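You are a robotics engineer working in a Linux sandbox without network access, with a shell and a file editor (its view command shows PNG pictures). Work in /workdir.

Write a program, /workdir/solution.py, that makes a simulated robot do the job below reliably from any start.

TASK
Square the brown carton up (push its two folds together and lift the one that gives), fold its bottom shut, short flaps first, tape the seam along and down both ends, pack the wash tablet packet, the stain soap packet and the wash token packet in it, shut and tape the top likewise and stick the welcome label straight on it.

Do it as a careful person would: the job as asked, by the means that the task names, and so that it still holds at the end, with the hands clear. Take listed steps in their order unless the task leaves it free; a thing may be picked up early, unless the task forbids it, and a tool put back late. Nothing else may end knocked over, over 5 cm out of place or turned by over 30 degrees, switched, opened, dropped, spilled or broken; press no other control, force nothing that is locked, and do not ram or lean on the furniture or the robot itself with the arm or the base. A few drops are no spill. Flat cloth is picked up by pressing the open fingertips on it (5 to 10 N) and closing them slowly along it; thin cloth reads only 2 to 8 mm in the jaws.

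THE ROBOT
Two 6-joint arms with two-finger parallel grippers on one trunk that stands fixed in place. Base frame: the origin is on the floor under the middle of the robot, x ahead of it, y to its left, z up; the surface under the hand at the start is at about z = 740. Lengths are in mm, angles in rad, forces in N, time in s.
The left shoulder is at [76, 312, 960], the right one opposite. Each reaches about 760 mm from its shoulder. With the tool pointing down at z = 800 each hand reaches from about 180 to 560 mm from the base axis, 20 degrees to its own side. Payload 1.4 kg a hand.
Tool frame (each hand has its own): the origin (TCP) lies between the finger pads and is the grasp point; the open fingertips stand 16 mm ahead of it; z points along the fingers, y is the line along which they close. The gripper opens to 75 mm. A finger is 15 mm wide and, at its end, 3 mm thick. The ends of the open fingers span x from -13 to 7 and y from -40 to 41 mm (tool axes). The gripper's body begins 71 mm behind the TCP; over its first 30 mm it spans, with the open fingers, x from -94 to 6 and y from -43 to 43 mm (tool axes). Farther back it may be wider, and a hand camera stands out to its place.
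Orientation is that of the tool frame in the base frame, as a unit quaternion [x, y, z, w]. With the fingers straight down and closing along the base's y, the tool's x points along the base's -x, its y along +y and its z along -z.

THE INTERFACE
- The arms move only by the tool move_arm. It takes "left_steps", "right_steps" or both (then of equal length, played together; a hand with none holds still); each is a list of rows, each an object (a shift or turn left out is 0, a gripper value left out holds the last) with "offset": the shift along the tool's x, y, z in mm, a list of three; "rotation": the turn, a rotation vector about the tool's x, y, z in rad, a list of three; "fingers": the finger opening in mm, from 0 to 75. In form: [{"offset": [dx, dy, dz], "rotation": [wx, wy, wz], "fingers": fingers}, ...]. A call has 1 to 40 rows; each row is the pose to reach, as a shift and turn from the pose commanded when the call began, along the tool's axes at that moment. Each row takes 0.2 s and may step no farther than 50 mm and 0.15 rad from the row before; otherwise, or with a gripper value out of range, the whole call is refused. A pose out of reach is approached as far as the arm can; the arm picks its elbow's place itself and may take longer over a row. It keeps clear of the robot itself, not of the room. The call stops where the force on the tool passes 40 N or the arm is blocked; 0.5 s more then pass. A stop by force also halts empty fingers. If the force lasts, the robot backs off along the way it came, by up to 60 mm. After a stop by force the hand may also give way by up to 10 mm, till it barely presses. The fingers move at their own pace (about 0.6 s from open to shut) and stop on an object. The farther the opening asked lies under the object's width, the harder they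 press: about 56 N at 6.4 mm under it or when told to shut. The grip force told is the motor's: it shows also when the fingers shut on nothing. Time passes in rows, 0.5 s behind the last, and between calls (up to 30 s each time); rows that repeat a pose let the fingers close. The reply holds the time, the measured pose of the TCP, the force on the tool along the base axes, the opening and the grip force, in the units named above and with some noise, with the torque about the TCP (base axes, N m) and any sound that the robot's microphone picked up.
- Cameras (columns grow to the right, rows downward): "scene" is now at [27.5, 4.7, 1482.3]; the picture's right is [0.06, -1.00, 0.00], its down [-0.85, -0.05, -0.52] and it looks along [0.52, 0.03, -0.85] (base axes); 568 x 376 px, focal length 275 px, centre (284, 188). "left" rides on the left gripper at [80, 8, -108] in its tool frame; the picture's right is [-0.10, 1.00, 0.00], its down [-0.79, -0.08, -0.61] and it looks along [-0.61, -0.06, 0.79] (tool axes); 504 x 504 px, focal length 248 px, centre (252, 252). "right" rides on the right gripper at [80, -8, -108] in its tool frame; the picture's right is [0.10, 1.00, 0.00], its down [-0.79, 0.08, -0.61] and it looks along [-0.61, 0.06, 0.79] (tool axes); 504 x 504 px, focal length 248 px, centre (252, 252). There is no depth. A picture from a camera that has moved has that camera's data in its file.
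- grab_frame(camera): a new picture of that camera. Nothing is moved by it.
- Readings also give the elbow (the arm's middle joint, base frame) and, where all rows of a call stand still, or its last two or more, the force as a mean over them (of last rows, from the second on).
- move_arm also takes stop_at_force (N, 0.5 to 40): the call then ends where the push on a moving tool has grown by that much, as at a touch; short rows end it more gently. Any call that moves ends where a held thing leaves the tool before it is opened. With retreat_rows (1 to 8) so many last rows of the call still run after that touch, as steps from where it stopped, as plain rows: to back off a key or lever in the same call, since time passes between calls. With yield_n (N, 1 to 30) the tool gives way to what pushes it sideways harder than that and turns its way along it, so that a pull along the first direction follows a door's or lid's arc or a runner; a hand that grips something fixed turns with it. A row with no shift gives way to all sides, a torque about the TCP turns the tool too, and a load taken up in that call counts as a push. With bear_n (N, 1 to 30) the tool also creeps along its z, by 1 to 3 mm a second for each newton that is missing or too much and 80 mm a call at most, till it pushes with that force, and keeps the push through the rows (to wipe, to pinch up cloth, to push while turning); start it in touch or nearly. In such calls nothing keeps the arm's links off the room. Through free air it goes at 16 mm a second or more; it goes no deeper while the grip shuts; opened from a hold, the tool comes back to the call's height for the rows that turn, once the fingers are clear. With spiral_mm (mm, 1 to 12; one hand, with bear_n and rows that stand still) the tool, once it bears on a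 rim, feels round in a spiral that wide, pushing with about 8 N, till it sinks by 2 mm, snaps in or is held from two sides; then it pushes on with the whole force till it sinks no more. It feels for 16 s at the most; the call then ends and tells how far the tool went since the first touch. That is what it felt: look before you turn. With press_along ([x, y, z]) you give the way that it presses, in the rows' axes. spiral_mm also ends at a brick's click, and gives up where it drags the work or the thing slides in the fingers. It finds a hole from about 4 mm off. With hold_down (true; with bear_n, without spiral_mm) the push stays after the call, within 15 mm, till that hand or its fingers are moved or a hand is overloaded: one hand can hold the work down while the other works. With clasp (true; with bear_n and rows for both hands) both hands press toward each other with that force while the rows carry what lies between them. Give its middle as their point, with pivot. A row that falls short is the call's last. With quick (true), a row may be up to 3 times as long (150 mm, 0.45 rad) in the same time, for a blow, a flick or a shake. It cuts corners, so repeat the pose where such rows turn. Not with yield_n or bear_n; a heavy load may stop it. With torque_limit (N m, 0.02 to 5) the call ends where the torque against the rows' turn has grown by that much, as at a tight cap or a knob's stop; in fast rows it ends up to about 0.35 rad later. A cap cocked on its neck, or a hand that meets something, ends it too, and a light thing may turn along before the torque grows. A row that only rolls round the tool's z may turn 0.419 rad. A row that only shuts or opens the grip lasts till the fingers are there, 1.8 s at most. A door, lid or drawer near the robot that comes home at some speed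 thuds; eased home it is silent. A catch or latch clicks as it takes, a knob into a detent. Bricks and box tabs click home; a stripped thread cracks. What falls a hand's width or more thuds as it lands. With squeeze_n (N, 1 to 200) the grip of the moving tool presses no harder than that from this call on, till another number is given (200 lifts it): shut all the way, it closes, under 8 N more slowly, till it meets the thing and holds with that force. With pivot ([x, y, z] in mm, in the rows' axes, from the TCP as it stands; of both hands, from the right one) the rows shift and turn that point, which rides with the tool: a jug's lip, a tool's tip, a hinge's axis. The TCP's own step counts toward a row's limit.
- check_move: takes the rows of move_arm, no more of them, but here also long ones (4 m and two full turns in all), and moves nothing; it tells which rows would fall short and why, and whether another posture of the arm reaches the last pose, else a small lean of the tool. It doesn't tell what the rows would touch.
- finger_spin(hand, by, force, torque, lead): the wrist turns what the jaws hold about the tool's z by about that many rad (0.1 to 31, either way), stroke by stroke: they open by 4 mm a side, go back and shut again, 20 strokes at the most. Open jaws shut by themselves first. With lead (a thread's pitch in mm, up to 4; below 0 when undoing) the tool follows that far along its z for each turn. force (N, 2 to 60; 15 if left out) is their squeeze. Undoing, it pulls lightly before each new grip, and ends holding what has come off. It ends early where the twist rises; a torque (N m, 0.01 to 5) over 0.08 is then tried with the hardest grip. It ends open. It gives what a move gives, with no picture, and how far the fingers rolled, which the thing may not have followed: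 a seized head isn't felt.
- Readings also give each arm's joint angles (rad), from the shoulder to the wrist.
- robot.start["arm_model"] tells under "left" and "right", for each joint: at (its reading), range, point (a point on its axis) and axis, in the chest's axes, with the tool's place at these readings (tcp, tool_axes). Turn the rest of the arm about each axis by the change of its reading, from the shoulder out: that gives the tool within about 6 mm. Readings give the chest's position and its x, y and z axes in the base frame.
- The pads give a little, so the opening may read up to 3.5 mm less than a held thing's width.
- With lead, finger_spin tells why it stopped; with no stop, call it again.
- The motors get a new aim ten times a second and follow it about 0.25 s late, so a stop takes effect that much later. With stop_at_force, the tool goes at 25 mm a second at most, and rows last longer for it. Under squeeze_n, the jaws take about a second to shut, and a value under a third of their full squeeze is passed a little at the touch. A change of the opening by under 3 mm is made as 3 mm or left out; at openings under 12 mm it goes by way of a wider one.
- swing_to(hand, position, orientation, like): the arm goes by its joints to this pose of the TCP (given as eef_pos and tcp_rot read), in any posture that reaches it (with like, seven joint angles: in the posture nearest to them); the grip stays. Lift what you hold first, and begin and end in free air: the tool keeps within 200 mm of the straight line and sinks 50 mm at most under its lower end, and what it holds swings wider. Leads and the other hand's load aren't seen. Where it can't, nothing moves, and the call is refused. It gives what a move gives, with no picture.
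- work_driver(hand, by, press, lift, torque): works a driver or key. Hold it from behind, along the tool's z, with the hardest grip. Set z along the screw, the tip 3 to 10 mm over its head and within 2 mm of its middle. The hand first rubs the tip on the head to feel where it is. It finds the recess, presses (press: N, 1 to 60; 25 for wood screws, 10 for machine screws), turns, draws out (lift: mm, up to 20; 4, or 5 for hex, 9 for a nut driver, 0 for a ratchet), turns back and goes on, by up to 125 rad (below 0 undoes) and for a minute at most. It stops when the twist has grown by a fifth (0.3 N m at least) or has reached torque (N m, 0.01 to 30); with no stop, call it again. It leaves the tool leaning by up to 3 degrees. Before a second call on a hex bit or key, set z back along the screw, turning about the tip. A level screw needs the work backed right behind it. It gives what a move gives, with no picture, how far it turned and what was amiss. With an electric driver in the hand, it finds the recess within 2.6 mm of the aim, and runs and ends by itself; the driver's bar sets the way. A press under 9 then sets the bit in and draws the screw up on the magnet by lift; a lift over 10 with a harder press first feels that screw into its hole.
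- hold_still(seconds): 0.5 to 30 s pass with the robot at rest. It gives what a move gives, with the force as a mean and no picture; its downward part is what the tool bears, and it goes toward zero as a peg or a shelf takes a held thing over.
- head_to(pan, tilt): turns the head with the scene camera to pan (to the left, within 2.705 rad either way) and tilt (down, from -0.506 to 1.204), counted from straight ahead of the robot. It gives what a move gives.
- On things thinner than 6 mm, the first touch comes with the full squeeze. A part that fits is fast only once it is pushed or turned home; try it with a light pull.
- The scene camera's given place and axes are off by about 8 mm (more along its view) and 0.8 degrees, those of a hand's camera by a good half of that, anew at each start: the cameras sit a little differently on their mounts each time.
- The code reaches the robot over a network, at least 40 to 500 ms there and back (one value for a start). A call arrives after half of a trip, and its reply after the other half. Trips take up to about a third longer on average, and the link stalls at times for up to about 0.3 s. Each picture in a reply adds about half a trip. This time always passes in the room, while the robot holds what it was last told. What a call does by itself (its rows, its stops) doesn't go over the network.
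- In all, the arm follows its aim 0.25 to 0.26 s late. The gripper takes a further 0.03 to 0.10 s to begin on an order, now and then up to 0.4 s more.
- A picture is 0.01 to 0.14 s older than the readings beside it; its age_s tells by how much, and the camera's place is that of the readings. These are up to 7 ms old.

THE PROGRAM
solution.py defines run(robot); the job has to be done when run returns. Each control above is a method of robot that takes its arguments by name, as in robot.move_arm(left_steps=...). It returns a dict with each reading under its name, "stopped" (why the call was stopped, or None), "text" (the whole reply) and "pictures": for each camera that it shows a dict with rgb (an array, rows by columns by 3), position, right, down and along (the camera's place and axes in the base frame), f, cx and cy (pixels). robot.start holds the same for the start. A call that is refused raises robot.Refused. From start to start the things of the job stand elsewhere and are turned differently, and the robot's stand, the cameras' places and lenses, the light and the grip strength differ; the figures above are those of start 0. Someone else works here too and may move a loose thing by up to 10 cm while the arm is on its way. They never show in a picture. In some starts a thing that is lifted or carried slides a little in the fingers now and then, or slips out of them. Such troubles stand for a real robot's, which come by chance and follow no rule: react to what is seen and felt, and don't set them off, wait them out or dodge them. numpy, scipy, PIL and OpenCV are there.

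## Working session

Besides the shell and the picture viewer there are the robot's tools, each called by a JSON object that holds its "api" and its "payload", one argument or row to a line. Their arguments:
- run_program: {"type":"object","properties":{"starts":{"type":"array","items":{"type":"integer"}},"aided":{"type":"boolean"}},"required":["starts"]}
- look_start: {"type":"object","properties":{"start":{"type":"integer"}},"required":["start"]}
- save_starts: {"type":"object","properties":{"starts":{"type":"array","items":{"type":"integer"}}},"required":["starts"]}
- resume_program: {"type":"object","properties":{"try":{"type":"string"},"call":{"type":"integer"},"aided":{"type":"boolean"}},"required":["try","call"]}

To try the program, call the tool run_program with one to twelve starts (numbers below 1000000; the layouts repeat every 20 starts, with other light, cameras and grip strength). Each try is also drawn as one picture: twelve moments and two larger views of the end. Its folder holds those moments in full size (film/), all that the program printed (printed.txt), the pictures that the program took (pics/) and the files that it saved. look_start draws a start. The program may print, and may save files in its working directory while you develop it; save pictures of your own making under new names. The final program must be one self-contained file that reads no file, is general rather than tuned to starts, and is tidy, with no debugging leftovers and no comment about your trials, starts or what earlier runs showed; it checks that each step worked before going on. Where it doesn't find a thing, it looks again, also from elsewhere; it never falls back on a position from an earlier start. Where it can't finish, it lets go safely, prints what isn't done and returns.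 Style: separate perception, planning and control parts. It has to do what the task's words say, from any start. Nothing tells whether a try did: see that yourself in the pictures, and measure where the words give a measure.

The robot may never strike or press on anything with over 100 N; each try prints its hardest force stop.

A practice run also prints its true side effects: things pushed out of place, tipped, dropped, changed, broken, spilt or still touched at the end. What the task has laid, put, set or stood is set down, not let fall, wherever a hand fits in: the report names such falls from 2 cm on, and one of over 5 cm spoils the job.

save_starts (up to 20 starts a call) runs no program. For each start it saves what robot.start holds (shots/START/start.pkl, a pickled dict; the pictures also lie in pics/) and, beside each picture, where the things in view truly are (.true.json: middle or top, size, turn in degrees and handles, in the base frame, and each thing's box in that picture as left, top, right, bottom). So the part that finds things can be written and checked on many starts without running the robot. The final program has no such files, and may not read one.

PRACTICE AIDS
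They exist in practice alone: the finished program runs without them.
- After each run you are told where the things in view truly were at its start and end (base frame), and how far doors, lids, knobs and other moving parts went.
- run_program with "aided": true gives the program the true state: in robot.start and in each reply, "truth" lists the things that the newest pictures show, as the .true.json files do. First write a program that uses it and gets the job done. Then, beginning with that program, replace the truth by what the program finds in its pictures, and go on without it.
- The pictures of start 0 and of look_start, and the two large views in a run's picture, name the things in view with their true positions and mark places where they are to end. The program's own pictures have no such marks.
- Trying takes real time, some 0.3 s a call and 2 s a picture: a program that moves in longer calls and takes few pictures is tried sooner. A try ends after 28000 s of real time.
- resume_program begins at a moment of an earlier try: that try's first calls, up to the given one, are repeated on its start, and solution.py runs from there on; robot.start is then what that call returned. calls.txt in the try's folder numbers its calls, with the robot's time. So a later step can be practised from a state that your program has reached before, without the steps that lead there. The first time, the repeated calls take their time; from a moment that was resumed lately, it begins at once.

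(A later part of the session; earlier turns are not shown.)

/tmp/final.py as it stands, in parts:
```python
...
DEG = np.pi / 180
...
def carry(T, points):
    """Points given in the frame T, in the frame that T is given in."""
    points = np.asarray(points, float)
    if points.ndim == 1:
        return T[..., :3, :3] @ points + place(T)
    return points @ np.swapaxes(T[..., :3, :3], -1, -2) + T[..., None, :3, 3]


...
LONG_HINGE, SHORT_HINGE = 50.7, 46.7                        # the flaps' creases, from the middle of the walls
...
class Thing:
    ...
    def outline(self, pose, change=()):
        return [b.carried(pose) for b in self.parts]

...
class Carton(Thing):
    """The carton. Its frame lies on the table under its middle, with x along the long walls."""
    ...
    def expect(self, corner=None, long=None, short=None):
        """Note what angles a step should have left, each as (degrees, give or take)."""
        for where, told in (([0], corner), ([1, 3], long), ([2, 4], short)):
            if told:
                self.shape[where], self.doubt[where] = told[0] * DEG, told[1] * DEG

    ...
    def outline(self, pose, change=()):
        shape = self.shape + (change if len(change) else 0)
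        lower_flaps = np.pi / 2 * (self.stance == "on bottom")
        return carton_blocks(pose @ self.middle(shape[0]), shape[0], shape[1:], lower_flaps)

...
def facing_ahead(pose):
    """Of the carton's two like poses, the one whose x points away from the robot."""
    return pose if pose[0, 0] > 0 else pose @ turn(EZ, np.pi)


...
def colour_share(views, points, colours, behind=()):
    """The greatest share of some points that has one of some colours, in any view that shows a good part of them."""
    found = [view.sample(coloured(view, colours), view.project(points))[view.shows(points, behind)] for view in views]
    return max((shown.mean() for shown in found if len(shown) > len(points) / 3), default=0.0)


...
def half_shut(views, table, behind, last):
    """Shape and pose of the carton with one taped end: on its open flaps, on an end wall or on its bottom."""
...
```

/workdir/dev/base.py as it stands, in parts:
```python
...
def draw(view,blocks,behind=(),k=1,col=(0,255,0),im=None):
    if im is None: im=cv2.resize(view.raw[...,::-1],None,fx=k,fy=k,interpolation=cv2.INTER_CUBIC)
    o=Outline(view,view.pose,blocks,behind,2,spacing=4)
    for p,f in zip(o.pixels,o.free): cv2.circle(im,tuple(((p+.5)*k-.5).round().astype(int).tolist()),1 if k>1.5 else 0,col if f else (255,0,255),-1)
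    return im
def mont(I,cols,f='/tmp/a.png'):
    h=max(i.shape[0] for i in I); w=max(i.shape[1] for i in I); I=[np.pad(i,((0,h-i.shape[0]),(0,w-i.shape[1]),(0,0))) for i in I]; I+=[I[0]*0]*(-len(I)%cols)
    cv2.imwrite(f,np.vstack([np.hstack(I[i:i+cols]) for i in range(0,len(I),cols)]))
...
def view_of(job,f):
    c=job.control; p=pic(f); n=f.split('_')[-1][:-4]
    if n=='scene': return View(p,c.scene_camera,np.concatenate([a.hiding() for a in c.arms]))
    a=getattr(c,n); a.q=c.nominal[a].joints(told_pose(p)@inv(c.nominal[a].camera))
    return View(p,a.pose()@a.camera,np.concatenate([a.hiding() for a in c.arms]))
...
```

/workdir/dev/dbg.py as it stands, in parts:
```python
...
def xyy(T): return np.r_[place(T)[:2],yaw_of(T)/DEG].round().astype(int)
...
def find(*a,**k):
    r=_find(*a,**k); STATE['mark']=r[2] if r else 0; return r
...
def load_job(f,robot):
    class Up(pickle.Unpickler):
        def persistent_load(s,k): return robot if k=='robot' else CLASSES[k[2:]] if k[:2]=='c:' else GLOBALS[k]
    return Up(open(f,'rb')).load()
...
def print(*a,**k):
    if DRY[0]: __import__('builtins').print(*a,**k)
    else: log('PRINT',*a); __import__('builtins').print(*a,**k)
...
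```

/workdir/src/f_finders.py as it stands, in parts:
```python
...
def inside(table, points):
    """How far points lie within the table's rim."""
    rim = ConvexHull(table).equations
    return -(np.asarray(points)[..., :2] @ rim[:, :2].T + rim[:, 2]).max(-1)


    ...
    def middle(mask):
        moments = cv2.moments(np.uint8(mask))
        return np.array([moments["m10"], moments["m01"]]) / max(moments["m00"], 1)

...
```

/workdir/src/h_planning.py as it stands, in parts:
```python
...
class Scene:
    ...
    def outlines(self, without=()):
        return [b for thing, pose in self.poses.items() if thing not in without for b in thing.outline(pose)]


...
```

```bash
cd /workdir/src; cat s_carton.py
```

```text
BENT = 35 * DEG        # a long flap that leans in this far can be pressed flat from above


class CartonWork(Worker):
    """Squaring, turning and folding the carton."""
    fold_height = 5.8       # over the table: the fingertip has to meet the fold's edge, neither under nor over it

    def slide(self, goal, load):
        """Press on the flat or shut carton with both hands and slide it to a place, or some of the way."""
        carton = self.carton

        def plan(pose):
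            route = slide_route(carton, pose, goal, self.around(carton), self.scene.table)
            route = route[:max(3, np.searchsorted(np.maximum.accumulate(gap_between(pose, route)[1]), 50 * DEG))]
            moves = max(sliding_moves(self.arms, carton, route), key=lambda pair: self.mark(pair, HERE, carton))
            return self.ways(moves, HERE, carton)

        paths = self.approach(carton, plan)
        self.control.follow(part(paths, 1), 10)
        self.control.follow({arm: dragging(arm, path[1:-1], load) for arm, path in paths.items()}, 10)
        self.control.lift(self.arms)
        self.scene.poses[carton] = ridden(self.scene.poses[carton], paths, 1, -2)
        self.eyes.confirm(carton, self.arms)

    def slide_flat(self):
        """Slide the flat carton to where both hands can get at its folds."""
        carton, goal = self.carton, self.stations.flat
        for _ in range(6):
            pose = self.scene.poses[carton]
            near = np.less(gap_between(pose, goal), (45, 0.2)).all()
            if near and self.mark(squaring_moves(self.arms), pose, carton) > 0:
                return
            self.slide(goal, 6)

    def square_up(self):
        """Open the flat carton into a tube."""
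        for _ in range(7):
            if self.carton.flat():
                self.slide_flat()
            if self.carton.shape[0] >= 58 * DEG:
                return
            self.lift_fold()
            self.eyes.tell_stance(flat_or_open)
        raise Trouble("the carton does not open")

    def lift_fold(self):
        """Push the two folds together, lift the one that gives, and take it so far over that the tube stays open."""
        carton, control, (left, right) = self.carton, self.control, self.arms
        corner = carton.shape[0]
        paths = self.approach(carton, lambda pose: self.ways(squaring_moves(self.arms, corner), pose, carton))
        pose, angles, lifting = self.scene.poses[carton], squaring_angles(corner), Contact(right)
        outward, hinge = pose[:3, 0], carry(pose, [(LONG - SHORT * np.cos(corner)) / 2, 0, 0])
        control.follow(part(paths, 1), 10)
        control.follow({arm: arm.pressing(path[1], -3 * EZ) for arm, path in paths.items()}, 6)
        bar = shift(0, 0, left.tip()[2] - TABLE) @ paths[left][3]
        arc = shift(0, 0, right.tip()[2] - TABLE + self.fold_height - 3) @ paths[right][3:]
        barring = shift(14 * -outward + 3 * EZ) @ bar, shift(3 * EZ) @ bar, *[left.pressing(bar, -3 * EZ)] * 3
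        for held, gap in zip(barring, (14, 10, 6, 2, -5)):
            control.follow({left: held, right: lifting.command(shift(gap * outward) @ arc[0])}, 6)
            lifting.learn(0.8 * (gap > 0))

        def push(k, force, rise=0.0, step=8.0):
            slope = min(angles[k], 90 * DEG) / 2.5
            inward = -np.cos(slope) * outward - np.sin(slope) * EZ
            control.follow({left: left.pressing(bar, 0.7 * force * outward - 4 * EZ),
                            right: lifting.command(shift(0, 0, rise) @ arc[k], force * inward)}, step)
            lifting.learn(0.6 if angles[k] < 40 * DEG else 0.2)

        def overshot():
            return np.hypot((right.tip() - hinge) @ outward, right.tip()[2] - TABLE) < SHORT - 16

        def start_opening():
            """Lift the fold of the flat carton under a hard push; the folds come nearer to each other only if it opens.

            Returns by how much higher the fingertip should meet the fold if it does not.
            """
            for force in (3, 6, 9):
                push(0, force)
            if overshot():
                return -2.5
            shut = self.span()
            for force, rise in ((12, 4), (13, 12), (14, 22)):
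                push(0, force, rise)
            for force in (14, 20):
                push(1, force)
                push(2, 9)
                if self.span() < shut - 3:
                    return -1.5 * overshot()
            return 2.0

        higher = start_opening() if carton.flat() else 0.0
        if higher:
            push(0, 6, 4)
            push(0, 0, 4)
            self.fold_height = np.clip(self.fold_height + higher, 1, 11)
        else:
            for k in range(3 if carton.flat() else 0, len(angles)):
                push(k, np.interp(angles[k], np.array([30, 45, 60]) * DEG, [9, 5, 4]))
            for k in np.flatnonzero(angles > 70 * DEG)[-2::-1]:
                push(k, 0, step=12)
            carton.expect(corner=(75, 10))
        control.follow({arm: shift(-arm.side * 35 * outward + 25 * EZ) @ arm.pose() for arm in self.arms}, 10)
        self.scene.poses[carton] = pose @ shift(SHORT / 2 * (np.cos(carton.shape[0]) - np.cos(corner)), 0, 0)

    def clasping(self, start, goal, spin=0.0):
        """Each hand's mark and move for taking the carton from start to goal."""
        clasp = Clasp(self.carton, start, goal, spin)
        kinds = [clasp.holding_move] if spin else [clasp.holding_move, clasp.shoving_move]
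        marked = [[(self.mark([move], HERE, self.carton), move) for move in (kind(arm) for kind in kinds)] for arm in self.arms]
        return zip(*(max(options, key=lambda option: option[0]) for options in marked))

    def clasp(self, goal, spin=0.0):
        """Take the carton between both hands to a place, spinning it about the line between them."""
        carton, control, openings = self.carton, self.control, {}

        def plan(pose):
            _, moves = self.clasping(pose, goal, spin)
            openings.update({move.arm: move.opening for move in moves})
            return self.ways(moves, HERE, carton)

        def pressed(arm, which, force):
            tips = [place(paths[hand][which] @ TIP) for hand in (arm, arm.other)]
            return arm.pressing(paths[arm][which], force * unit(tips[1] - tips[0]) + EZ)

        def squeezing(which):
            return {arm: pressed(arm, which, squeeze) for arm in self.arms}

        paths = self.approach(carton, plan, openings)
        give = max(gap_between(pressed(arm, np.s_[:], 9), path)[0].max() for arm, path in paths.items())
        squeeze = 9 if spin else 9 * min(1, 45 / give)      # the robot halts an arm that trails its command too far
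        control.follow(part(paths, 1), 15)
        control.settle(part(paths, 1), 3)
        control.follow(part(paths, 2), 8)
        control.follow(squeezing(2), 4)
        span = self.span()
        for some in np.array_split(np.arange(3, len(paths[self.left]) - 3), 1 + int(spin)):
            control.follow(squeezing(some), 12, 0.08)
            if self.span() < span - 18:     # the fingertips have slipped off the walls
                control.follow({arm: shift(0, 0, np.array([0, 40])) @ shift(0, arm.side * 30, 0) @ path[some[-1]] for arm, path in paths.items()}, 10)
                return
        control.follow(squeezing(-3), 5)
        control.follow(part(paths, np.s_[-3:-1]), 6)
        control.follow(part(paths, -1), 15)
        self.scene.poses[carton] = goal

    def shift_shut(self, goal):
        """Take the shut carton to a place, or as far toward it as the hands can turn it at once."""
        carton, pose = self.carton, self.scene.poses[self.carton]
        stages = blend(pose, nearest_like(goal, pose), np.array([1, 0.7, 0.5, 0.3]))
        marks = np.array([sorted(next(self.clasping(pose, stage))) for stage in stages])
        best = np.minimum(marks, [0.0, 0.3]).sum(1).argmax()        # one hand with a good hold is enough
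        if marks[best, 0] > HOPELESS:
            self.clasp(stages[best])
            self.eyes.confirm(carton, self.arms)

    def stand_up(self):
        """Tip the open tube so that its bottom flaps point up."""
        if self.carton.stance == "lying":
            self.square_up()
            self.tip_up()
        self.eyes.tell_stance(open_tube)
        if self.carton.stance == "lying":
            raise Trouble("the carton did not stand up")

    def tip_up(self):
        """Lift the lying tube by its near upper flap, over its far edge, until it stands."""
        carton, control, station = self.carton, self.control, self.stations.crosswise["on flaps"]

        def move(pose, arm, goal):
            return tipping_move(arm, carton, tipped(carton, facing_right(pose), goal))

        def mark(way):
            detour = gap_between(way[1], station)[0]
            return self.mark([move(self.scene.poses[carton], *way)], HERE, carton) - detour / 300

        nearer = min(station[0, 3] - 315, inside(self.scene.table, place(station)) - 50)
        goals = shift(np.linspace(0, -nearer, 3), 0, 0) @ station
        arm, goal = max(itertools.product(self.arms, goals), key=mark)
        path = self.approach(carton, lambda pose: self.ways([move(pose, arm, goal)], HERE, carton), 44)[arm]
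        level = np.flatnonzero(gap_between(path[0], path)[1] < 0.1)[-1]
        control.settle({arm: path[0]})
        control.follow({arm: path[1]}, 10)
        control.settle({arm: path[1]})
        control.grip([arm], 20)
        control.follow({arm: path[2:level + 1]}, 8)
        control.grip([arm], 0, squeeze_n=200)
        carton.stance, carton.shape[0], self.scene.poses[carton] = "on flaps", np.pi - carton.shape[0], goal
        control.follow({arm: path[level:-1]}, 10, 0.06)
        control.grip([arm], 50)
        control.follow({arm: path[-1]})

    def turn_over(self):
        """Stand the carton on its taped bottom; if it slips in the hands, it may come to rest on an end wall first."""
        carton, station = self.carton, self.stations.flipping

        def ease(pose):
            return min(next(self.clasping(pose, nearest_like(station, pose), spin)))

        for _ in range(4):
            self.eyes.tell_stance(half_shut)
            if carton.stance == "on bottom":
                return
            spin = np.pi if carton.stance == "on flaps" else np.pi / 2
            for slack in (0.1, 0.3, 0.6, 1.0):
                if ease(self.scene.poses[carton]) > ease(station) - slack:
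                    break
                self.shift_shut(station)
            self.clasp(nearest_like(station, self.scene.poses[carton]), spin)
        raise Trouble("the carton does not turn over")

    def turn_by_flap(self, goal):
        """Take the carton to a place by one of its upright long flaps."""
        carton, control = self.carton, self.control

        def plan(pose):
            route = slide_route(carton, pose, nearest_like(goal, pose), self.around(carton), self.scene.table)
            moves = [flap_carrying_move(arm, carton, route) for arm in self.arms]
            return self.ways([max(moves, key=lambda move: self.mark([move], HERE, carton))], HERE, carton)

        (arm, path), = self.approach(carton, plan, 50).items()
        control.follow({arm: path[1]}, 12)
        control.settle({arm: path[1]})
        control.grip([arm], 0, squeeze_n=200)
        control.follow({arm: shift(0, 0, 3) @ path[1:-1]}, 12, 0.08)
        control.settle({arm: path[-2]})
        control.grip([arm], 50)
        control.follow({arm: path[-1]})
        self.scene.poses[carton] = path[-2] @ inv(path[1]) @ self.scene.poses[carton]
        self.eyes.locate(carton)

    def bring(self, goal, moves, facing):
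        """See to it that the standing carton is near a station and that some moves can be done on it."""
        carton = self.carton
        for _ in range(4):
            pose = self.scene.poses[carton]
            distance, angle = gap_between(pose, nearest_like(goal, pose))
            if distance < 40 and angle < 0.15 and (self.mark(moves, facing(pose) @ carton.middle(), carton)
                                                   > self.mark(moves, goal @ carton.middle(), carton) - 0.25):
                return
            if carton.shape[[1, 3]].max() < 20 * DEG:
                self.turn_by_flap(goal)
            else:
                self.shift_shut(goal)

    def crosswise(self):
        stance = self.carton.stance
        self.bring(self.stations.crosswise[stance], crosswise_moves(self.arms, stance), facing_right)

    def true_up(self):
        """Make the standing tube square, so that its short flaps fit between the long walls."""
        carton, control = self.carton, self.control

        def plan(pose):
            route = blend(facing_right(pose), self.stations.crosswise[carton.stance], np.linspace(0, 1, 4))
            return self.ways(truing_moves(self.arms, route, np.linspace(carton.shape[0], past_square, 4)), HERE, carton)

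        for _ in range(4):
            skew = np.pi / 2 - carton.shape[0]
            if abs(skew) < 5.5 * DEG:
                return
            past_square = np.pi / 2 + np.clip(skew, -10 * DEG, 10 * DEG)
            paths = self.approach(carton, plan, 50)
            control.follow(part(paths, 1), 12)
            control.settle(part(paths, 1))
            control.grip(self.arms, 0, squeeze_n=200)
            control.follow(part(paths, np.s_[2:-1]), 10, 0.08)
            control.settle(part(paths, -2), 2.5)
            control.grip(self.arms, 50)
            control.follow(part(paths, -1))
            self.scene.poses[carton] = nearest_like(self.stations.crosswise[carton.stance], self.scene.poses[carton])
            carton.expect(corner=(90, 8))
            self.eyes.locate(carton)

    def lengthwise(self):
        self.bring(self.stations.lengthwise[self.carton.stance], closing_moves(self.arms), facing_ahead)

    def fold_shut(self):
        """Fold the upper flaps in, the short ones first; each of them only if it still stands."""
        carton = self.carton
        if carton.shape[[2, 4]].min() < 45 * DEG:
            self.crosswise()
            if carton.stance == "on flaps":
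                self.true_up()
            self.fold_short_flaps()
        for arm in self.arms:
            self.lengthwise()
            if carton.shape[self.long_flap(arm)] < BENT:
                self.fold_long_flap(arm)

    def long_flap(self, arm):
        """The number in the carton's shape of the long flap on a hand's side."""
        return 1 if arm.side * self.scene.poses[self.carton][0, 0] > 0 else 3

    def fold_short_flaps(self):
        """Fold both short flaps in and pinch them to their walls, so that they spring back no higher than level."""
        carton, control = self.carton, self.control
        paths = self.approach_carton(short_flap_moves(self.arms), facing_right, 60)
        left_way = facing_right(self.scene.poses[carton])[:3, 0] * -1

        def deep(inset, up=0.0):
            return {arm: shift(arm.side * (18 - inset) * left_way + up * EZ) @ path[-1] for arm, path in paths.items()}

        control.follow(part(paths, 1), 10)
        control.settle(part(paths, 1), 3)
        control.follow(part(paths, np.s_[2:]), 6)
        control.follow(deep(10, -6), 2, fingers=dict.fromkeys(self.arms, (60, 40)), squeeze_n=15)
        control.follow(deep(3, -10), 2, fingers=dict.fromkeys(self.arms, (40, 30)))
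        for opening in (18, 11, 32):
            control.grip(self.arms, opening)
        control.follow(deep(15), 4, fingers=dict.fromkeys(self.arms, (32, 55)), squeeze_n=200)
        control.follow(deep(15, 70), 8)
        control.follow(deep(15, 125), 15)
        carton.expect(corner=(89, 3), long=(0, 4), short=(90, 12))
        self.eyes.locate(carton)
        if not short_flaps_in(self.eyes.views[0], facing_right(self.scene.poses[carton]) @ carton.middle()):
            carton.expect(short=(0, 20))
            raise Trouble("a short flap has not stayed down")

    def fold_long_flap(self, arm):
        """Bend the long flap on a hand's side deep in; it springs back about half way."""
        carton, control = self.carton, self.control
        paths = self.approach_carton(long_flap_moves(arm), facing_ahead)
        push, back, work = paths[arm], paths[arm.other], facing_ahead(self.scene.poses[carton]) @ carton.middle()
        outward, hinge = arm.side * work[:3, 1], carry(work, [0, arm.side * (SHORT + BOARD) / 2, LONG_HINGE])
        control.follow({arm: push[1], arm.other: blend(back[0], back[1], 0.9)}, 10)
        control.settle({arm: push[1], arm.other: back[1]}, 3)
        force, backing = 2.5, 1.0
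        for _ in range(30):     # each hand pushes only square to the card, so that it does not slide on it
            inward, up = (hinge - arm.tip()) @ outward, (arm.tip() - hinge)[2]
            angle = np.arctan2(inward, up) + 12 * DEG
            if angle > 99 * DEG or force > 11:
                break
            way, along = -np.cos(angle) * outward - np.sin(angle) * EZ, np.cos(angle) * EZ - np.sin(angle) * outward
            tip = hinge + np.clip(np.hypot(inward, up), np.interp(angle, [55 * DEG, 95 * DEG], [53, 44]), 55) * along
            hand = moved_to(blend(push[1], push[-1], np.clip(angle / (90 * DEG), 0, 1)), tip) @ inv(TIP)
            control.follow({arm: arm.pressing(hand, force * way),
                            arm.other: arm.other.pressing(back[1], (backing + 1.2 * force * np.cos(angle)) * outward - EZ)}, 7)
            force = max(force + 0.13 * (tip - arm.tip()) @ way, 0)
            backing += 0.1 * (place(back[1] @ TIP) - arm.other.tip()) @ outward
        control.follow({arm: shift(0, 0, 4) @ arm.pose(), arm.other: back[0]}, 8)
        control.follow({arm: [shift(y * outward + z * EZ) @ push[-1] for y, z in ((3, 25), (21, 55), (48, 85))]}, 10)
        flap = self.long_flap(arm)
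        carton.shape[flap], carton.doubt[flap] = 48 * DEG, 10 * DEG
        self.eyes.confirm(carton, self.arms)
        if self.gauge_long_flap(arm) < BENT:
            raise Trouble("a long flap has not stayed bent")

    def gauge_long_flap(self, arm):
        """Note how far the latest pictures show the long flap on a hand's side to be folded."""
        carton, flap = self.carton, self.long_flap(arm)
        behind = self.scene.outlines([carton])
        carton.shape[flap] = long_flap_fold(self.eyes.views, carton, self.scene.poses[carton], flap, behind)
        return carton.shape[flap]


def ridden(pose, paths, first, last):
    """Where a thing gets to that lies under the fingertips of both hands while they go along their paths."""
    def line(k):
        a, b = (place(path[k] @ TIP) for path in paths.values())
        return frame((a + b) / 2, EZ, b - a)
    return line(last) @ inv(line(first)) @ pose
```

```bash
cd /workdir/dev; cat dbg.py; cat ../runs/119_start94/printed.txt; ls ../runs/120_start94/; ls ../runs/119_start94/pics | tr '\n' ' '
```

```text
# ---------------- development aids ----------------
import pickle,glob,sys,os,time
np.set_printoptions(precision=1,suppress=True,linewidth=220)
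_LOG=[]; CALLS=[0]; STATE={}; DRY=[False]
def log(*a):
    if DRY[0] and a[0]=='  roll': return
    if not _LOG: _LOG.append(open('log.txt','w') if not DRY[0] else sys.stdout)
    _LOG[0].write(' '.join(str(x) for x in a)+'\n'); _LOG[0].flush()
_play=Control.play
def _logged(s,rows,fingers=None,**o):
    n=len(s.sounds); ok=_play(s,rows,fingers,**o)
    if not DRY[0] or os.environ.get('V'):
      for a in rows:
        log('   #%d t%.0f'%(CALLS[0],s.reply['time']),a.name[0],a.tip().round().astype(int),'lag',(a.tip()-place(rows[a][-1]@TIP)).round().astype(int),'F',np.round(s.reply[a.name+'_ft_force']).astype(int),'w',a.width,'m%.2f'%joint_margin(a.q),*[(k,v) for k,v in s.reply.items() if 'heard' in k or 'sound' in k])
      T,W,fl=carton_from_truth(s.robot.truth,STATE.get('W',2)); STATE['W']=W
      if T is not None:
        m='      box %s z%.0f tilt%.0f up%.0f W%.0f %s'%(xyy(T),T[2,3],np.degrees(np.arccos(min(1,np.abs(T[2,:3]).max()))),np.degrees(np.arccos(np.clip(T[2,2],-1,1))),W,flaps(fl))
        if m!=STATE.get('m'): log(m)
        STATE['m']=m
    if s.halted: log('   HALT',s.halted,'gap %.0f'%ball_gap(s.left.balls(),s.right.balls()))
    if not DRY[0]:
      for a in rows:
        if a.holding and a.holding is not PEELED:
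          P=true_things(s.robot.truth).get(a.holding); t=s.robot.truth.get(NAMES.get(a.holding.name,a.holding.name))
          if t: log('      held err',np.subtract(t['centre'],place(a.pose()@inv(a.grip))),'yaw',t['yaw'],'tilt',t.get('tilt'))
      for k,v in s.robot.truth.items():
        if 'strip' in k or ('tape' in k and 'gun' not in k):
          m='      T %s %s'%(k,{a:b for a,b in v.items() if a not in('name','box')})
          if m!=STATE.get(k): log(m)
          STATE[k]=m
    return ok
Control.play=_logged
def tdict(tr): return {t['name'].replace('brown carton ','').replace('brown ',''):t for t in tr}
class Spy:
    def __init__(s,robot): s._r=robot; s.start=robot.start; s.Refused=robot.Refused; s.truth={}; s.known={}; s.recent={}; s.take(robot.start)
    def fresh(s): return s.recent
    def take(s,r): s.truth=tdict(r.get('truth',[])); s.known.update(s.truth); s.last=r
    def __getattr__(s,n):
        f=getattr(s._r,n)
        def g(**k):
            r=f(**k); CALLS[0]+=1; s.take(r)
            if n=='grab_frame':
                if getattr(s,'moved',1) and k['camera']=='scene': s.recent={}; s.moved=0
                s.recent.update(s.truth)
            else: s.moved=1
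            return r
        return g
def carton_from_truth(t,Wd=90):
    for n,k in(('left wall',0),('right wall',0),('back wall',1)):
        if n in t: Wd=180-t[n]['now'] if k else t[n]['now']; break
    fl={n:v['now'] for n,v in t.items() if 'flap' in n}
    c,s=75*np.cos(np.radians(Wd)),75*np.sin(np.radians(Wd)); K=np.array([[-110-c,s,0],[110-c,s,0],[110+c,-s,0],[-110+c,-s,0]]); a_=[];b_=[]
    for i,w in enumerate(['front','right','back','left']):
        a,b=K[i],K[(i+1)%4]; n=np.cross(EZ,unit(b-a)); m=(a+b)/2+1.5*n; h=46.7 if i%2 else 50.7
        k='carton' if i==0 else w+' wall'
        if k in t: a_.append(m); b_.append(t[k]['centre'])
        for e,en in((1,'top'),(-1,'bottom')):
            k=f'{w} {en} flap'
            if k in t:
                an=np.radians(fl[k]); pv=m+e*h*EZ; a_+=[pv,pv+38.2*(e*EZ*np.cos(an)-n*np.sin(an))]; b_+=[t[k]['pivot'],t[k]['centre']]
    if len(a_)<4: return None,Wd,fl
    a_=np.array(a_);b_=np.array(b_); R=Rotation.align_vectors(b_-b_.mean(0),a_-a_.mean(0))[0].as_matrix(); T=shift(b_.mean(0)-R@a_.mean(0)); T[:3,:3]=R
    return T,Wd,fl
def true_pose(v): return flat_pose(*v['centre'],v['yaw']*DEG)
class Fake:
    """kinematic stand-in for dry runs"""
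    class Refused(Exception): pass
    def __init__(s,start):
        s.A={h:Arm(h) for h in('left','right')}; s.P={h:s.A[h].pose(np.delete(start[h+'_joint angles'],2)) for h in s.A}; s.w={h:start[h+'_width'] for h in s.A}; s.t=0; s.start=start; s.pics=start['pictures']
        s.M={h:inv(s.P[h])@told_pose(s.pics[h]) for h in s.A}
    def reply(s):
        r=dict(time=s.t,stopped=None,text='',pictures={'scene':s.pics['scene']})
        for h in s.A:
            C=s.P[h]@s.M[h]; r['pictures'][h]=dict(s.pics[h],position=place(C),right=C[:3,0],down=C[:3,1],along=C[:3,2])
            r.update({h+'_eef_pos':place(s.P[h]),h+'_tcp_rot':Rotation.from_matrix(s.P[h][:3,:3]).as_quat(),h+'_width':s.w[h],h+'_ft_force':np.zeros(3),h+'_finger_force':0})
        return r
    def move_arm(s,**k):
        for h in s.A:
            rows=k.get(h+'_steps')
            if not rows: continue
            P=np.array([s.P[h]]+[s.P[h]@shift(r['offset'])@turn(r['rotation'],1.) for r in rows]); d,a=gap_between(P[:-1],P[1:])
            assert d.max()<=50 and a.max()<=.15,(d.max(),a.max())
            m=s.A[h].margin(P[1:])
            if m.min()<-.03: log('   !! margin',h,m.min().round(2),s.A[h].joints(P[1:])[m.argmin()].round(2).tolist(),sys._getframe(5).f_code.co_name,sys._getframe(5).f_lineno)
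            s.P[h]=P[-1]; s.w[h]=rows[-1].get('fingers',s.w[h]); n=len(rows)
        s.t+=.2*n+.6; return s.reply()
    def swing_to(s,hand,position,orientation,like):
        s.P[hand]=shift(position); s.P[hand][:3,:3]=Rotation.from_quat(orientation).as_matrix(); return s.reply()
    def grab_frame(s,camera): return s.reply()
    def hold_still(s,seconds): return s.reply()
    def head_to(s,**k): return s.reply()
def shot(st): return pickle.load(open(f'/workdir/shots/{st}/start.pkl','rb'))
NAMES={'label':'welcome label','tape gun':'red tape gun'}
def true_things(t):
    P={}
    for th in PACKETS+[LABEL,GUN]:
        n=NAMES.get(th.name,th.name)
        if n in t: P[th]=true_pose(t[n])
    if 'leaflet' in t: P[LEAFLET]=moved_to(true_pose(t['leaflet'])@turn(EZ,np.pi/2),carry(true_pose(t['leaflet']),[0,-97,-133]))
    return P
def perr(a,b,per=2*np.pi): return np.r_[(place(a)-place(b))[:2],wrap(yaw_of(a)-yaw_of(b),per)/DEG]
def xyy(T): return np.r_[place(T)[:2],yaw_of(T)/DEG].round().astype(int)
def flaps(fl): return ' '.join('%s=%.0f'%(''.join(w[0] for w in n.split()[:2]).upper(),a) for n,a in sorted(fl.items()) if abs(a)>1.5)
_update=Eyes.update; _find=find
def find(*a,**k):
    r=_find(*a,**k); STATE['mark']=r[2] if r else 0; return r
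def _upd(s,thing,views,*a):
    ok=_update(s,thing,views,*a); t=s.control.robot.fresh(); P=s.scene.poses.get(thing); out=['SEE #%d'%CALLS[0],thing.name,'%.2f'%STATE['mark'],xyy(P) if ok else 'LOST']
    if thing is s.carton:
        out.append((thing.shape/DEG).round().astype(int)); T,W,fl=carton_from_truth(t,thing.shape[0]/DEG)
        if T is not None: out+=['err',perr(P,T,np.pi) if ok else xyy(T),'z%.0f'%T[2,3],'W%.0f'%W,flaps(fl)]
    elif thing in true_things(t) and ok: out+=['err',perr(P,true_things(t)[thing],thing.period)]
    log(*out); return ok
Eyes.update=_upd
GLOBALS=dict(TABLETS=TABLETS,SOAP=SOAP,TOKENS=TOKENS,LEAFLET=LEAFLET,LABEL=LABEL,GUN=GUN,PEELED=PEELED); CLASSES={k:v for k,v in globals().items() if isinstance(v,type)}
class Pk(pickle.Pickler):
    def persistent_id(s,o):
        if isinstance(o,Spy): return 'robot'
        if isinstance(o,type) and CLASSES.get(o.__name__) is o: return 'c:'+o.__name__
        for k,v in GLOBALS.items():
            if o is v: return k
def load_job(f,robot):
    class Up(pickle.Unpickler):
        def persistent_load(s,k): return robot if k=='robot' else CLASSES[k[2:]] if k[:2]=='c:' else GLOBALS[k]
    return Up(open(f,'rb')).load()
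def save_job(job,name):
    if DRY[0]: return
    job.control.reply={k:v for k,v in job.control.reply.items() if k not in('pictures','arm_model')}
    Pk(open('ck_%s_%d.pkl'%(name,CALLS[0]),'wb')).dump((job,CALLS[0],job.control.robot.known)); log('CK',name,CALLS[0])
def begin(robot):
    """a new job, or the one saved at the moment that is resumed"""
    robot=Spy(robot); r=robot.start
    if r['time']<1: return Job(robot),None
    st=os.getcwd().split('_')[-1]
    C=[]
    for f in sorted(glob.glob('/workdir/runs/*_%s/ck_*.pkl'%st),key=os.path.getmtime)[::-1][:120]:
        try: job,n,known=load_job(f,robot)
        except Exception as e: continue
        p=job.control.reply; d=sum(np.linalg.norm(np.subtract(p[k],r[k])) for k in('left_eef_pos','right_eef_pos'))
        C.append((round(abs(p['time']-r['time'])/1.5)+round(d/1.5),len(C),f,p['time'],d))
    log('time',r['time'],[(c[0],c[3],round(c[4],1)) for c in sorted(C)[:3]])
    f=min(C)[2]; job,n,known=load_job(f,robot); CALLS[0]=n; robot.known={**known,**robot.known}; log('RESUMED',f); job.control.note(r)
    return job,os.path.basename(f)[3:].rsplit('_',1)[0]
def print(*a,**k):
    if DRY[0]: __import__('builtins').print(*a,**k)
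    else: log('PRINT',*a); __import__('builtins').print(*a,**k)
def _stepped(name,ck):
    f=getattr(Job,name)
    def g(s,*a):
        if not DRY[0]: log('STEP',name,*[getattr(x,'name','') for x in a])
        r=f(s,*a)
        if ck: checkpoint(s,name)
        return r
    setattr(Job,name,g)
def checkpoint(job,name):
    if not DRY[0]: job.control.note(job.control.robot.hold_still(seconds=.5)); v=job.eyes.views; job.eyes.views=[]; save_job(job,name); job.eyes.views=v
for n in 'slide_flat true_up fold_short_flaps fold_long_flap fetch_gun turn_by_flap shift_shut peel_label'.split(): _stepped(n,1)
for n in 'slide lift_fold tip_up clasp park drag_packet carry_low hold_flaps_down lay_strip put_back lower_in lay_label smooth_label recover'.split(): _stepped(n,0)
_gg=Eyes.gauge_grip
def _g(s,arm):
    g=arm.grip; _gg(s,arm); e=inv(g)@arm.grip
    if not DRY[0]: log('GRIP',place(e),'%.1f'%(rotvec(e)[1]/DEG),'tilt %.1f'%(np.arccos((arm.pose()@inv(arm.grip))[2,2])/DEG),'true',s.control.robot.recent.get('red tape gun',{}).get('tilt'))
Eyes.gauge_grip=_g
_ts=Eyes.tell_stance
def _t2(s,j):
    _ts(s,j)
    if not DRY[0]:
        T=carton_from_truth(s.control.robot.fresh())[0]; log('STANCE',s.carton.stance,(s.carton.shape/DEG).round(),xyy(s.scene.poses[s.carton]),T is not None and (place(T),T[2,2].round(2)))
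Eyes.tell_stance=_t2
_roll=Stroke.roll
def _r(s,along,up,slope,push=(0,0),**k):
    n=len(s.control.sounds)
    try: _roll(s,along,up,slope,push,**k)
    finally: log('  roll',s.at(),np.round((along,up,slope)),push,s.control.sounds[n:])
Stroke.roll=_r
_T=Trouble.__init__
def _ti(s,*a):
    import traceback
    _T(s,*a)
    if not DRY[0] or os.environ.get('V'): log('RAISE',*a,' < '.join('%s:%d'%(f.name,f.lineno) for f in traceback.extract_stack()[-2::-1] if f.name not in('g','_logged','_upd','_r'))[:150])
Trouble.__init__=_ti
STOP=[None]; AFTER={}
def run(robot):
    job,done=begin(robot); steps=job.steps(); job.eyes.views=[]
    job.n=getattr(job,'n',0)
    while job.n<len(steps):
        name=steps[job.n][0]; log('==== STEP',name,'#%d'%CALLS[0]); t0=time.process_time()
        def step(f=steps[job.n][1]):
            try: f()
            except Trouble: raise
            except Exception as e:
                import traceback; log('FAIL',name,''.join(traceback.format_exception(e)[-6:])); raise
        try:
            if not job.attempt(name,step): break
            if name in AFTER: AFTER[name](job)
        except Exception as e:
            import traceback; log('FAIL',name,''.join(traceback.format_exception(e)[-6:])); return
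        job.n+=1; checkpoint(job,'%d-%s'%(job.n,name.split()[0])); log('   cpu %.0f'%(time.process_time()-t0))
        if job.n==STOP[0]: return
    job.withdraw(); print('Not done: '+steps[job.n][0] if job.n<len(steps) else 'Done.')
    job.control.view(); log('FINAL',{k:(v['centre'],v.get('yaw')) for k,v in job.control.robot.truth.items() if 'label' in k or 'packet' in k or 'gun' in k or k=='carton'})
_ng=Eyes.note_grip
def _n(s,arm):
    _ng(s,arm)
    if not DRY[0]: log('BIAS',place(s.grip_bias),rotvec(s.grip_bias)/DEG)
Eyes.note_grip=_n
Trouble (make room): the wash token packet was missed.
Trouble (turn the carton over): the left hand has no posture for the step.
Trouble (turn the carton over): the left hand has no posture for the step.
Trouble (turn the carton over): the left hand has no posture for the step.
Trouble (turn the carton over): the left hand has no posture for the step.
Trouble (turn the carton over): the left hand has no posture for the step.
Not done: turn the carton over, pack the wash tablet packet, pack the stain soap packet, pack the wash token packet, fold the top shut, tape the top, put the tape gun back, stick the label on.
calls.txt
ck_1-find_49.pkl
ck_10-pack_510.pkl
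ck_11-fold_610.pkl
ck_12-tape_720.pkl
ck_13-put_735.pkl
ck_14-stick_795.pkl
ck_2-make_94.pkl
ck_3-square_145.pkl
ck_4-stand_167.pkl
ck_5-fold_278.pkl
ck_6-tape_382.pkl
ck_7-turn_424.pkl
ck_8-pack_466.pkl
ck_9-pack_488.pkl
ck_fetch_gun_303.pkl
ck_fetch_gun_640.pkl
ck_fold_long_flap_251.pkl
ck_fold_long_flap_277.pkl
ck_fold_long_flap_581.pkl
ck_fold_long_flap_609.pkl
ck_fold_short_flaps_211.pkl
ck_fold_short_flaps_536.pkl
ck_peel_label_766.pkl
ck_shift_shut_402.pkl
ck_slide_flat_107.pkl
ck_true_up_185.pkl
ck_turn_by_flap_225.pkl
ck_turn_by_flap_440.pkl
ck_turn_by_flap_553.pkl
film
film.png
log.txt
pics
printed.txt
solution.py
000_left.json 000_left.png 000_right.json 000_right.png 000_scene.json 000_scene.png 007_scene.json 007_scene.png 009_left.json 009_left.png 012_left.json 012_left.png 014_left.json 014_left.png 017_left.json 017_left.png 019_left.json 019_left.png 022_left.json 022_left.png 024_left.json 024_left.png 027_left.json 027_left.png 029_left.json 029_left.png 031_left.json 031_left.png 036_right.json 036_right.png 038_right.json 038_right.png 040_right.json 040_right.png 043_right.json 043_right.png 046_right.json 046_right.png 048_right.json 048_right.png 051_right.json 051_right.png 053_right.json 053_right.png 056_right.json 056_right.png 058_right.json 058_right.png 063_scene.json 063_scene.png 064_left.json 064_left.png 073_scene.json 073_scene.png 076_scene.json 076_scene.png 077_left.json 077_left.png 078_right.json 078_right.png 079_scene.json 079_scene.png 082_scene.json 082_scene.png 083_left.json 083_left.png 094_scene.json 094_scene.png 095_left.json 095_left.png 097_scene.json 097_scene.png 098_left.json 098_left.png 108_scene.json 108_scene.png 109_left.json 109_left.png 111_scene.json 111_scene.png 112_left.json 112_left.png 123_scene.json 123_scene.png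 124_left.json 124_left.png 125_scene.json 125_scene.png 128_scene.json 128_scene.png 129_left.json 129_left.png 130_right.json 130_right.png 134_scene.json 134_scene.png 135_left.json 135_left.png 136_right.json 136_right.png 139_scene.json 139_scene.png 140_left.json 140_left.png 141_right.json 141_right.png 174_scene.json 174_scene.png 175_left.json 175_left.png 176_right.json 176_right.png 177_scene.json 177_scene.png 179_scene.json 179_scene.png 180_left.json 180_left.png 194_scene.json 194_scene.png 195_left.json 195_left.png 196_right.json 196_right.png 197_scene.json 197_scene.png 200_scene.json 200_scene.png 201_left.json 201_left.png 202_right.json 202_right.png 213_scene.json 213_scene.png 214_left.json 214_left.png 215_right.json 215_right.png 218_scene.json 218_scene.png 219_left.json 219_left.png 220_right.json 220_right.png 236_scene.json 236_scene.png 237_left.json 237_left.png 238_right.json 238_right.png 240_scene.json 240_scene.png 241_left.json 241_left.png 251_scene.json 251_scene.png 252_left.json 252_left.png 253_right.json 253_right.png 256_scene.json 256_scene.png 257_left.json 257_left.png 258_right.json 258_right.png 277_scene.json 277_scene.png 278_left.json 278_left.png 279_right.json 279_right.png 282_scene.json 282_scene.png 283_right.json 283_right.png 284_left.json 284_left.png 304_scene.json 304_scene.png 305_left.json 305_left.png 306_right.json 306_right.png 307_scene.json 307_scene.png 309_scene.json 309_scene.png 310_right.json 310_right.png 320_scene.json 320_scene.png 321_right.json 321_right.png 323_scene.json 323_scene.png 324_right.json 324_right.png 329_right.json 329_right.png 332_scene.json 332_scene.png 333_left.json 333_left.png 340_scene.json 340_scene.png 341_left.json 341_left.png 344_scene.json 344_scene.png 345_right.json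 345_right.png 407_scene.json 407_scene.png 408_right.json 408_right.png 411_scene.json 411_scene.png 412_left.json 412_left.png 413_right.json 413_right.png 414_scene.json 414_scene.png 415_scene.json 415_scene.png 416_left.json 416_left.png 417_right.json 417_right.png 420_scene.json 420_scene.png 421_left.json 421_left.png 422_right.json 422_right.png 430_scene.json 430_scene.png 431_left.json 431_left.png 432_right.json 432_right.png 435_scene.json 435_scene.png 436_left.json 436_left.png 437_right.json 437_right.png 451_scene.json 451_scene.png 452_left.json 452_left.png 453_right.json 453_right.png 454_scene.json 454_scene.png 455_left.json 455_left.png 456_right.json 456_right.png 457_scene.json 457_scene.png 458_scene.json 458_scene.png 459_left.json 459_left.png 460_right.json 460_right.png 461_scene.json 461_scene.png 462_left.json 462_left.png 463_right.json 463_right.png 464_scene.json 464_scene.png 465_scene.json 465_scene.png 466_left.json 466_left.png 467_right.json 467_right.png 468_scene.json 468_scene.png 469_left.json 469_left.png 470_right.json 470_right.png 471_scene.json 471_scene.png 472_scene.json 472_scene.png 473_left.json 473_left.png 474_right.json 474_right.png 475_scene.json 475_scene.png 476_left.json 476_left.png 477_right.json 477_right.png 478_scene.json 478_scene.png 479_scene.json 479_scene.png 480_left.json 480_left.png 481_right.json 481_right.png 
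```

```bash
cd /workdir/dev; cat > t_94.py <<'E'
from base import *
job=load_job('/workdir/runs/120_start94/ck_6-tape_382.pkl',None)[0]; c=job.control; sc=job.scene
def views(run,n):
    d='/workdir/runs/%s/pics/%03d_'
    F=[d%(run,n)+'scene.png',d%(run,n+1)+'left.png',d%(run,n+2)+'right.png']
    for f in F[1:]: view_of(job,f)
    V=[view_of(job,f) for f in F]
    for v,k in zip(V,(None,c.left,c.right)): v.excess=c.excess[k]
    return V
I=[]
for n in (451,454,458):
    V=views('119_start94',n)
    last=job.stations.flipping; behind=sc.outlines([job.carton])
    on_flaps, on_end, on_bottom = shapes = Carton("on flaps", 90, 90), Carton("on end", 90, 90), Carton("on bottom", 90)
    on_bottom.expect(corner=(90, 4), long=(0, 4), short=(0, 4))
    for s in shapes:
        f=find(V,s,sc.table,behind,facing_ahead(last))
        print(n,s.stance,f and (xyy(f[0]),round(f[2],2),(f[1]/DEG).round()), f and [colour_share(V,carry(f[0]@on_flaps.middle(),[(x,y,LONG_HINGE+2) for x in np.linspace(-95,95,20)]),['tape']) for y in(-8,8)])
    sh,p=half_shut(V,sc.table,behind,last); print('->',sh.stance,xyy(p))
    if n==451: I=[draw(v,sh.outline(p),behind) for v in V]
mont(I,3)
E
python3 t_94.py
```

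```text
451 on flaps (array([452,  -1,   4]), np.float64(1.73), array([-0.,  0.,  0.,  0.,  0.])) [np.float32(0.04873047), np.float32(0.028125)]
451 on end (array([ 374, -758,   37]), np.float64(1.88), array([-0., -0.,  0., -0.,  0.])) [np.float32(0.0), np.float32(0.0)]
451 on bottom (array([455,   1,   4]), np.float64(1.73), array([-1.,  1.,  1., -2., -1.])) [np.float32(0.0453125), np.float32(0.0)]
-> on end [ 374 -758   37]
454 on flaps (array([453,   0,   3]), np.float64(1.73), array([-0.,  0., -0.,  0.,  0.])) [np.float32(0.060498048), np.float32(0.0)]
454 on end (array([ 374, -757,   36]), np.float64(1.79), array([-0., -0.,  0., -0.,  0.])) [np.float32(0.0), np.float32(0.0)]
454 on bottom (array([455,   1,   4]), np.float64(1.73), array([-1.,  1.,  1., -2., -1.])) [np.float32(0.05546875), np.float32(0.015820313)]
-> on end [ 374 -757   36]
458 on flaps (array([453,  -1,   3]), np.float64(1.74), array([-0.,  0.,  0.,  0.,  0.])) [np.float32(0.075), np.float32(0.0296875)]
458 on end (array([ 374, -759,   37]), np.float64(1.82), array([-0., -0.,  0.,  0.,  0.])) [np.float32(0.0), np.float32(0.0)]
458 on bottom (array([455,   1,   4]), np.float64(1.73), array([-1.,  1.,  1., -2., -1.])) [np.float32(0.063085936), np.float32(0.05)]
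-> on end [ 374 -759   37]
```

View /tmp/a.png

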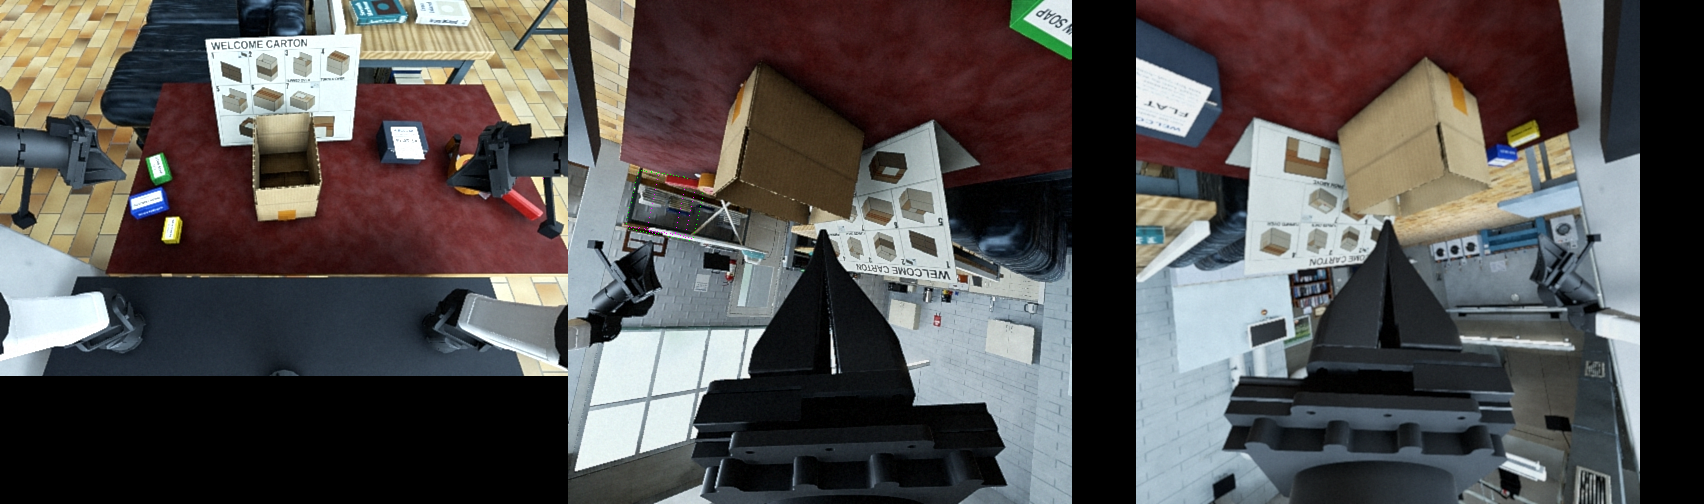

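```bash
cd /workdir/dev; cat ../src/v_label.py; cat ../runs/119_start98/printed.txt; ls ../runs/120_start98/ | tr '\n' ' '; ls ../runs/119_start98/pics | grep png | tail -50 | tr '\n' ' '; python3 - <<'E'
from base import *
job=load_job('/workdir/runs/120_start94/ck_6-tape_382.pkl',None)[0]; print(job.scene.table.round(), inside(job.scene.table,np.array([374,-758])))
E
```

```text
class LabelWork(CartonWork):
    """Putting the label on the shut carton."""
    roll = None             # of the right hand about its fingers, from the feeder to the carton
    amend = np.eye(4)       # of the pinch, after the fingers have missed the label or caught its feeder
    label_place = None      # on the carton, once the label has been laid there

    def stick_label(self):
        if self.label_place is None or self.label_on_feeder():
            if not self.right.holding:
                self.place_for_label()
                self.peel_label(self.roll)
            self.lay_label(self.roll)
        self.smooth_label()

    def place_for_label(self):
        """Slide the carton to where a hand that has peeled the label off can lay it on."""
        carton, poses = self.carton, self.scene.poses
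        spot, self.roll = labelling_spot(self.arms, carton, self.scene)
        for _ in range(5):
            goal = nearest_like(spot, poses[carton])
            if np.less(gap_between(poses[carton], goal), (20, 0.1)).all():
                break
            self.slide(goal, 9)
        if label_spot(self.arms, poses[carton] @ carton.middle(), self.roll, self.around(carton))[0] <= HOPELESS:
            raise Trouble("the carton is not where the label can be laid on it")

    def label_spot(self, pose, roll):
        return label_spot(self.arms, pose @ self.carton.middle(), roll, self.around(self.carton))[1]

    def peel_label(self, roll):
        """Pinch the label's end, led by the hand's own camera, and draw it off the feeder."""
        control, arm = self.control, self.right
        path = self.approach(LABEL, lambda pose: self.ways([peeling_move(arm, roll)], pose, LABEL), LABEL_OPENING)[arm]
        label = self.scene.poses[LABEL]
        path = self.amend @ inv(label) @ path
        for pose in path[:2]:
            control.follow({arm: label @ pose}, 8)
            seen = sighted(control.view(arm), FEEDER, label)
            label = label if seen is None else seen
            control.settle({arm: label @ pose}, 1.2)
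        lifting = label @ blend(path[1], path[2], np.linspace(0.2, 1, 5)) @ inv(label @ path[1])
        control.play({arm: lifting @ control.aim(arm)}, {arm: (LABEL_OPENING, 6)}, squeeze_n=200)
        control.follow({arm: label @ path[2]}, 5, fingers={arm: 6})
        control.grip([arm], 0)
        if arm.width > 1.5:
            control.grip([arm], LABEL_OPENING)
            self.amend = shift(0, -3, 3) @ self.amend
            raise Trouble("the fingers have caught the feeder")
        control.follow({arm: label @ path[3:]}, 8)
        arm.holding, arm.grip = PEELED, label_pinch(BITE - LABEL.size[1] / 2, 0, -DROOP, roll)
        if self.label_on_feeder():
            arm.holding, self.amend = None, shift(0, 4, 0) @ self.amend
            raise Trouble("the label has stayed on its feeder")

    def label_on_feeder(self):
        self.eyes.stand_back(rest_pose)
        points = carry(self.scene.poses[LABEL], [(x, y, 0) for x in np.linspace(-30, 30, 7) for y in np.linspace(-20, 50, 8)])
        return colour_share([self.control.view()], points, ["white"]) > 0.5

    def lay_label(self, roll):
        """Lay the label on the carton, and pin it there with the left hand while the right one lets go."""
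        carton, control, (left, right) = self.carton, self.control, self.arms
        laying = [laying_move(right, roll)]
        path = self.approach(carton, lambda pose: self.ways(laying, self.label_spot(pose, roll), carton), None)[right]
        spot = self.label_spot(self.scene.poses[carton], roll)
        pin = pinning_move(left).path(spot, self.around(carton), letting_go(right, path))
        control.settle({right: path[0]})
        right.holding, self.label_place = None, inv(self.scene.poses[carton]) @ spot
        control.follow({right: control.corrected(right, path[1])}, 6)
        control.follow({right: path[2:6]}, 5)
        control.travel(left, pin[0], 0)
        control.follow({left: dabs(left, pin[1:-1], 7)[:-1]}, 14)
        control.follow({right: shift(0, 0, 5) @ path[5]}, 3, fingers={right: (0, 12)})
        control.follow({right: path[6]}, 5)
        control.lift([left], 45)

    def find_label(self):
        """The label's pose on the carton."""
        carton, scene = self.carton, self.scene
        self.eyes.locate(carton)
        spot = scene.poses[carton] @ self.label_place
        found = find(self.eyes.views, PEELED, scene.table, scene.outlines([carton]), spot)
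        if found is None or gap_between(found[0], spot)[0] > 60:
            raise Trouble("the label is not on the carton")
        return found[0]

    def smooth_label(self):
        """Press the whole label down, from its middle outward, and see that it lies straight."""
        arm, control = self.left, self.control
        spots = [(x, y, 0) for x in (0, -26, 26) for y in np.linspace(49, -49, 7)]
        path = dabbing_move(arm, spots).path(self.find_label(), self.around(self.carton), arm.other.balls())
        control.travel(arm, path[0], 0)
        control.follow({arm: np.r_[dabs(arm, path[1:-1], 7), path[-1:]]}, 11)
        askew = wrap(yaw_of(self.find_label()) - yaw_of(self.scene.poses[self.carton]), np.pi / 2)
        if abs(askew) > 8 * DEG:
            print("The label lies %.0f degrees askew." % abs(askew / DEG))


def dabs(arm, poses, force):
    """Commands that press the fingertips down at one pose after the other."""
    above, pressed = shift(0, 0, 12) @ poses, arm.pressing(poses, -force * EZ)
    return np.stack([above, above, pressed, pressed, pressed, above], 1).reshape(-1, 4, 4)


Trouble (pack the wash token packet): a move ended early: stopped in row 7 (left hand): the held thing left the tool; the commanded pose is now the measured one.
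Trouble (stick the label on): the label is not on the carton.
Trouble (stick the label on): the label is not on the carton.
Trouble (stick the label on): the label is not on the carton.
Trouble (stick the label on): the label is not on the carton.
Trouble (stick the label on): the label is not on the carton.
Not done: stick the label on.
calls.txt ck_1-find_49.pkl ck_10-pack_496.pkl ck_11-fold_593.pkl ck_12-tape_683.pkl ck_13-put_699.pkl ck_14-stick_762.pkl ck_2-make_64.pkl ck_3-square_116.pkl ck_4-stand_136.pkl ck_5-fold_251.pkl ck_6-tape_354.pkl ck_7-turn_406.pkl ck_8-pack_453.pkl ck_9-pack_473.pkl ck_fetch_gun_276.pkl ck_fetch_gun_603.pkl ck_fold_long_flap_225.pkl ck_fold_long_flap_250.pkl ck_fold_long_flap_565.pkl ck_fold_long_flap_592.pkl ck_fold_short_flaps_181.pkl ck_fold_short_flaps_521.pkl ck_peel_label_732.pkl ck_shift_shut_375.pkl ck_slide_flat_78.pkl ck_true_up_157.pkl ck_turn_by_flap_198.pkl ck_turn_by_flap_426.pkl ck_turn_by_flap_539.pkl film film.png log.txt pics printed.txt solution.py 700_right.png 701_scene.png 705_scene.png 706_left.png 707_right.png 711_scene.png 712_left.png 713_right.png 715_scene.png 716_right.png 718_right.png 723_right.png 733_scene.png 735_scene.png 736_right.png 749_scene.png 750_left.png 751_right.png 752_scene.png 753_left.png 754_right.png 755_scene.png 758_scene.png 761_scene.png 762_left.png 763_right.png 764_scene.png 765_left.png 766_right.png 767_scene.png 770_scene.png 773_scene.png 774_left.png 775_right.png 776_scene.png 777_left.png 778_right.png 779_scene.png 782_scene.png 785_scene.png 786_left.png 787_right.png 788_scene.png 789_left.png 790_right.png 791_scene.png 794_scene.png 797_scene.png 798_left.png 799_right.png [[ 897. -385.]
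 [ 893.  449.]
 [ 887.  451.]
 [ 877.  456.]
 [ 866.  458.]
 [ 633.  460.]
 [ 592.  459.]
 [ 210.  450.]
 [ 207.  450.]
 [ 202.  448.]
 [ 197.  441.]
 [ 195.  326.]
 [ 194.   68.]
 [ 199. -698.]
 [ 201. -706.]
 [ 204. -710.]
 [ 206. -714.]
 [ 217. -718.]
 [ 222. -721.]
 [ 242. -731.]
 [ 253. -736.]
 [ 864. -730.]
 [ 874. -726.]
 [ 880. -673.]
 [ 885. -612.]
 [ 897. -396.]] -23.182424675452808
```

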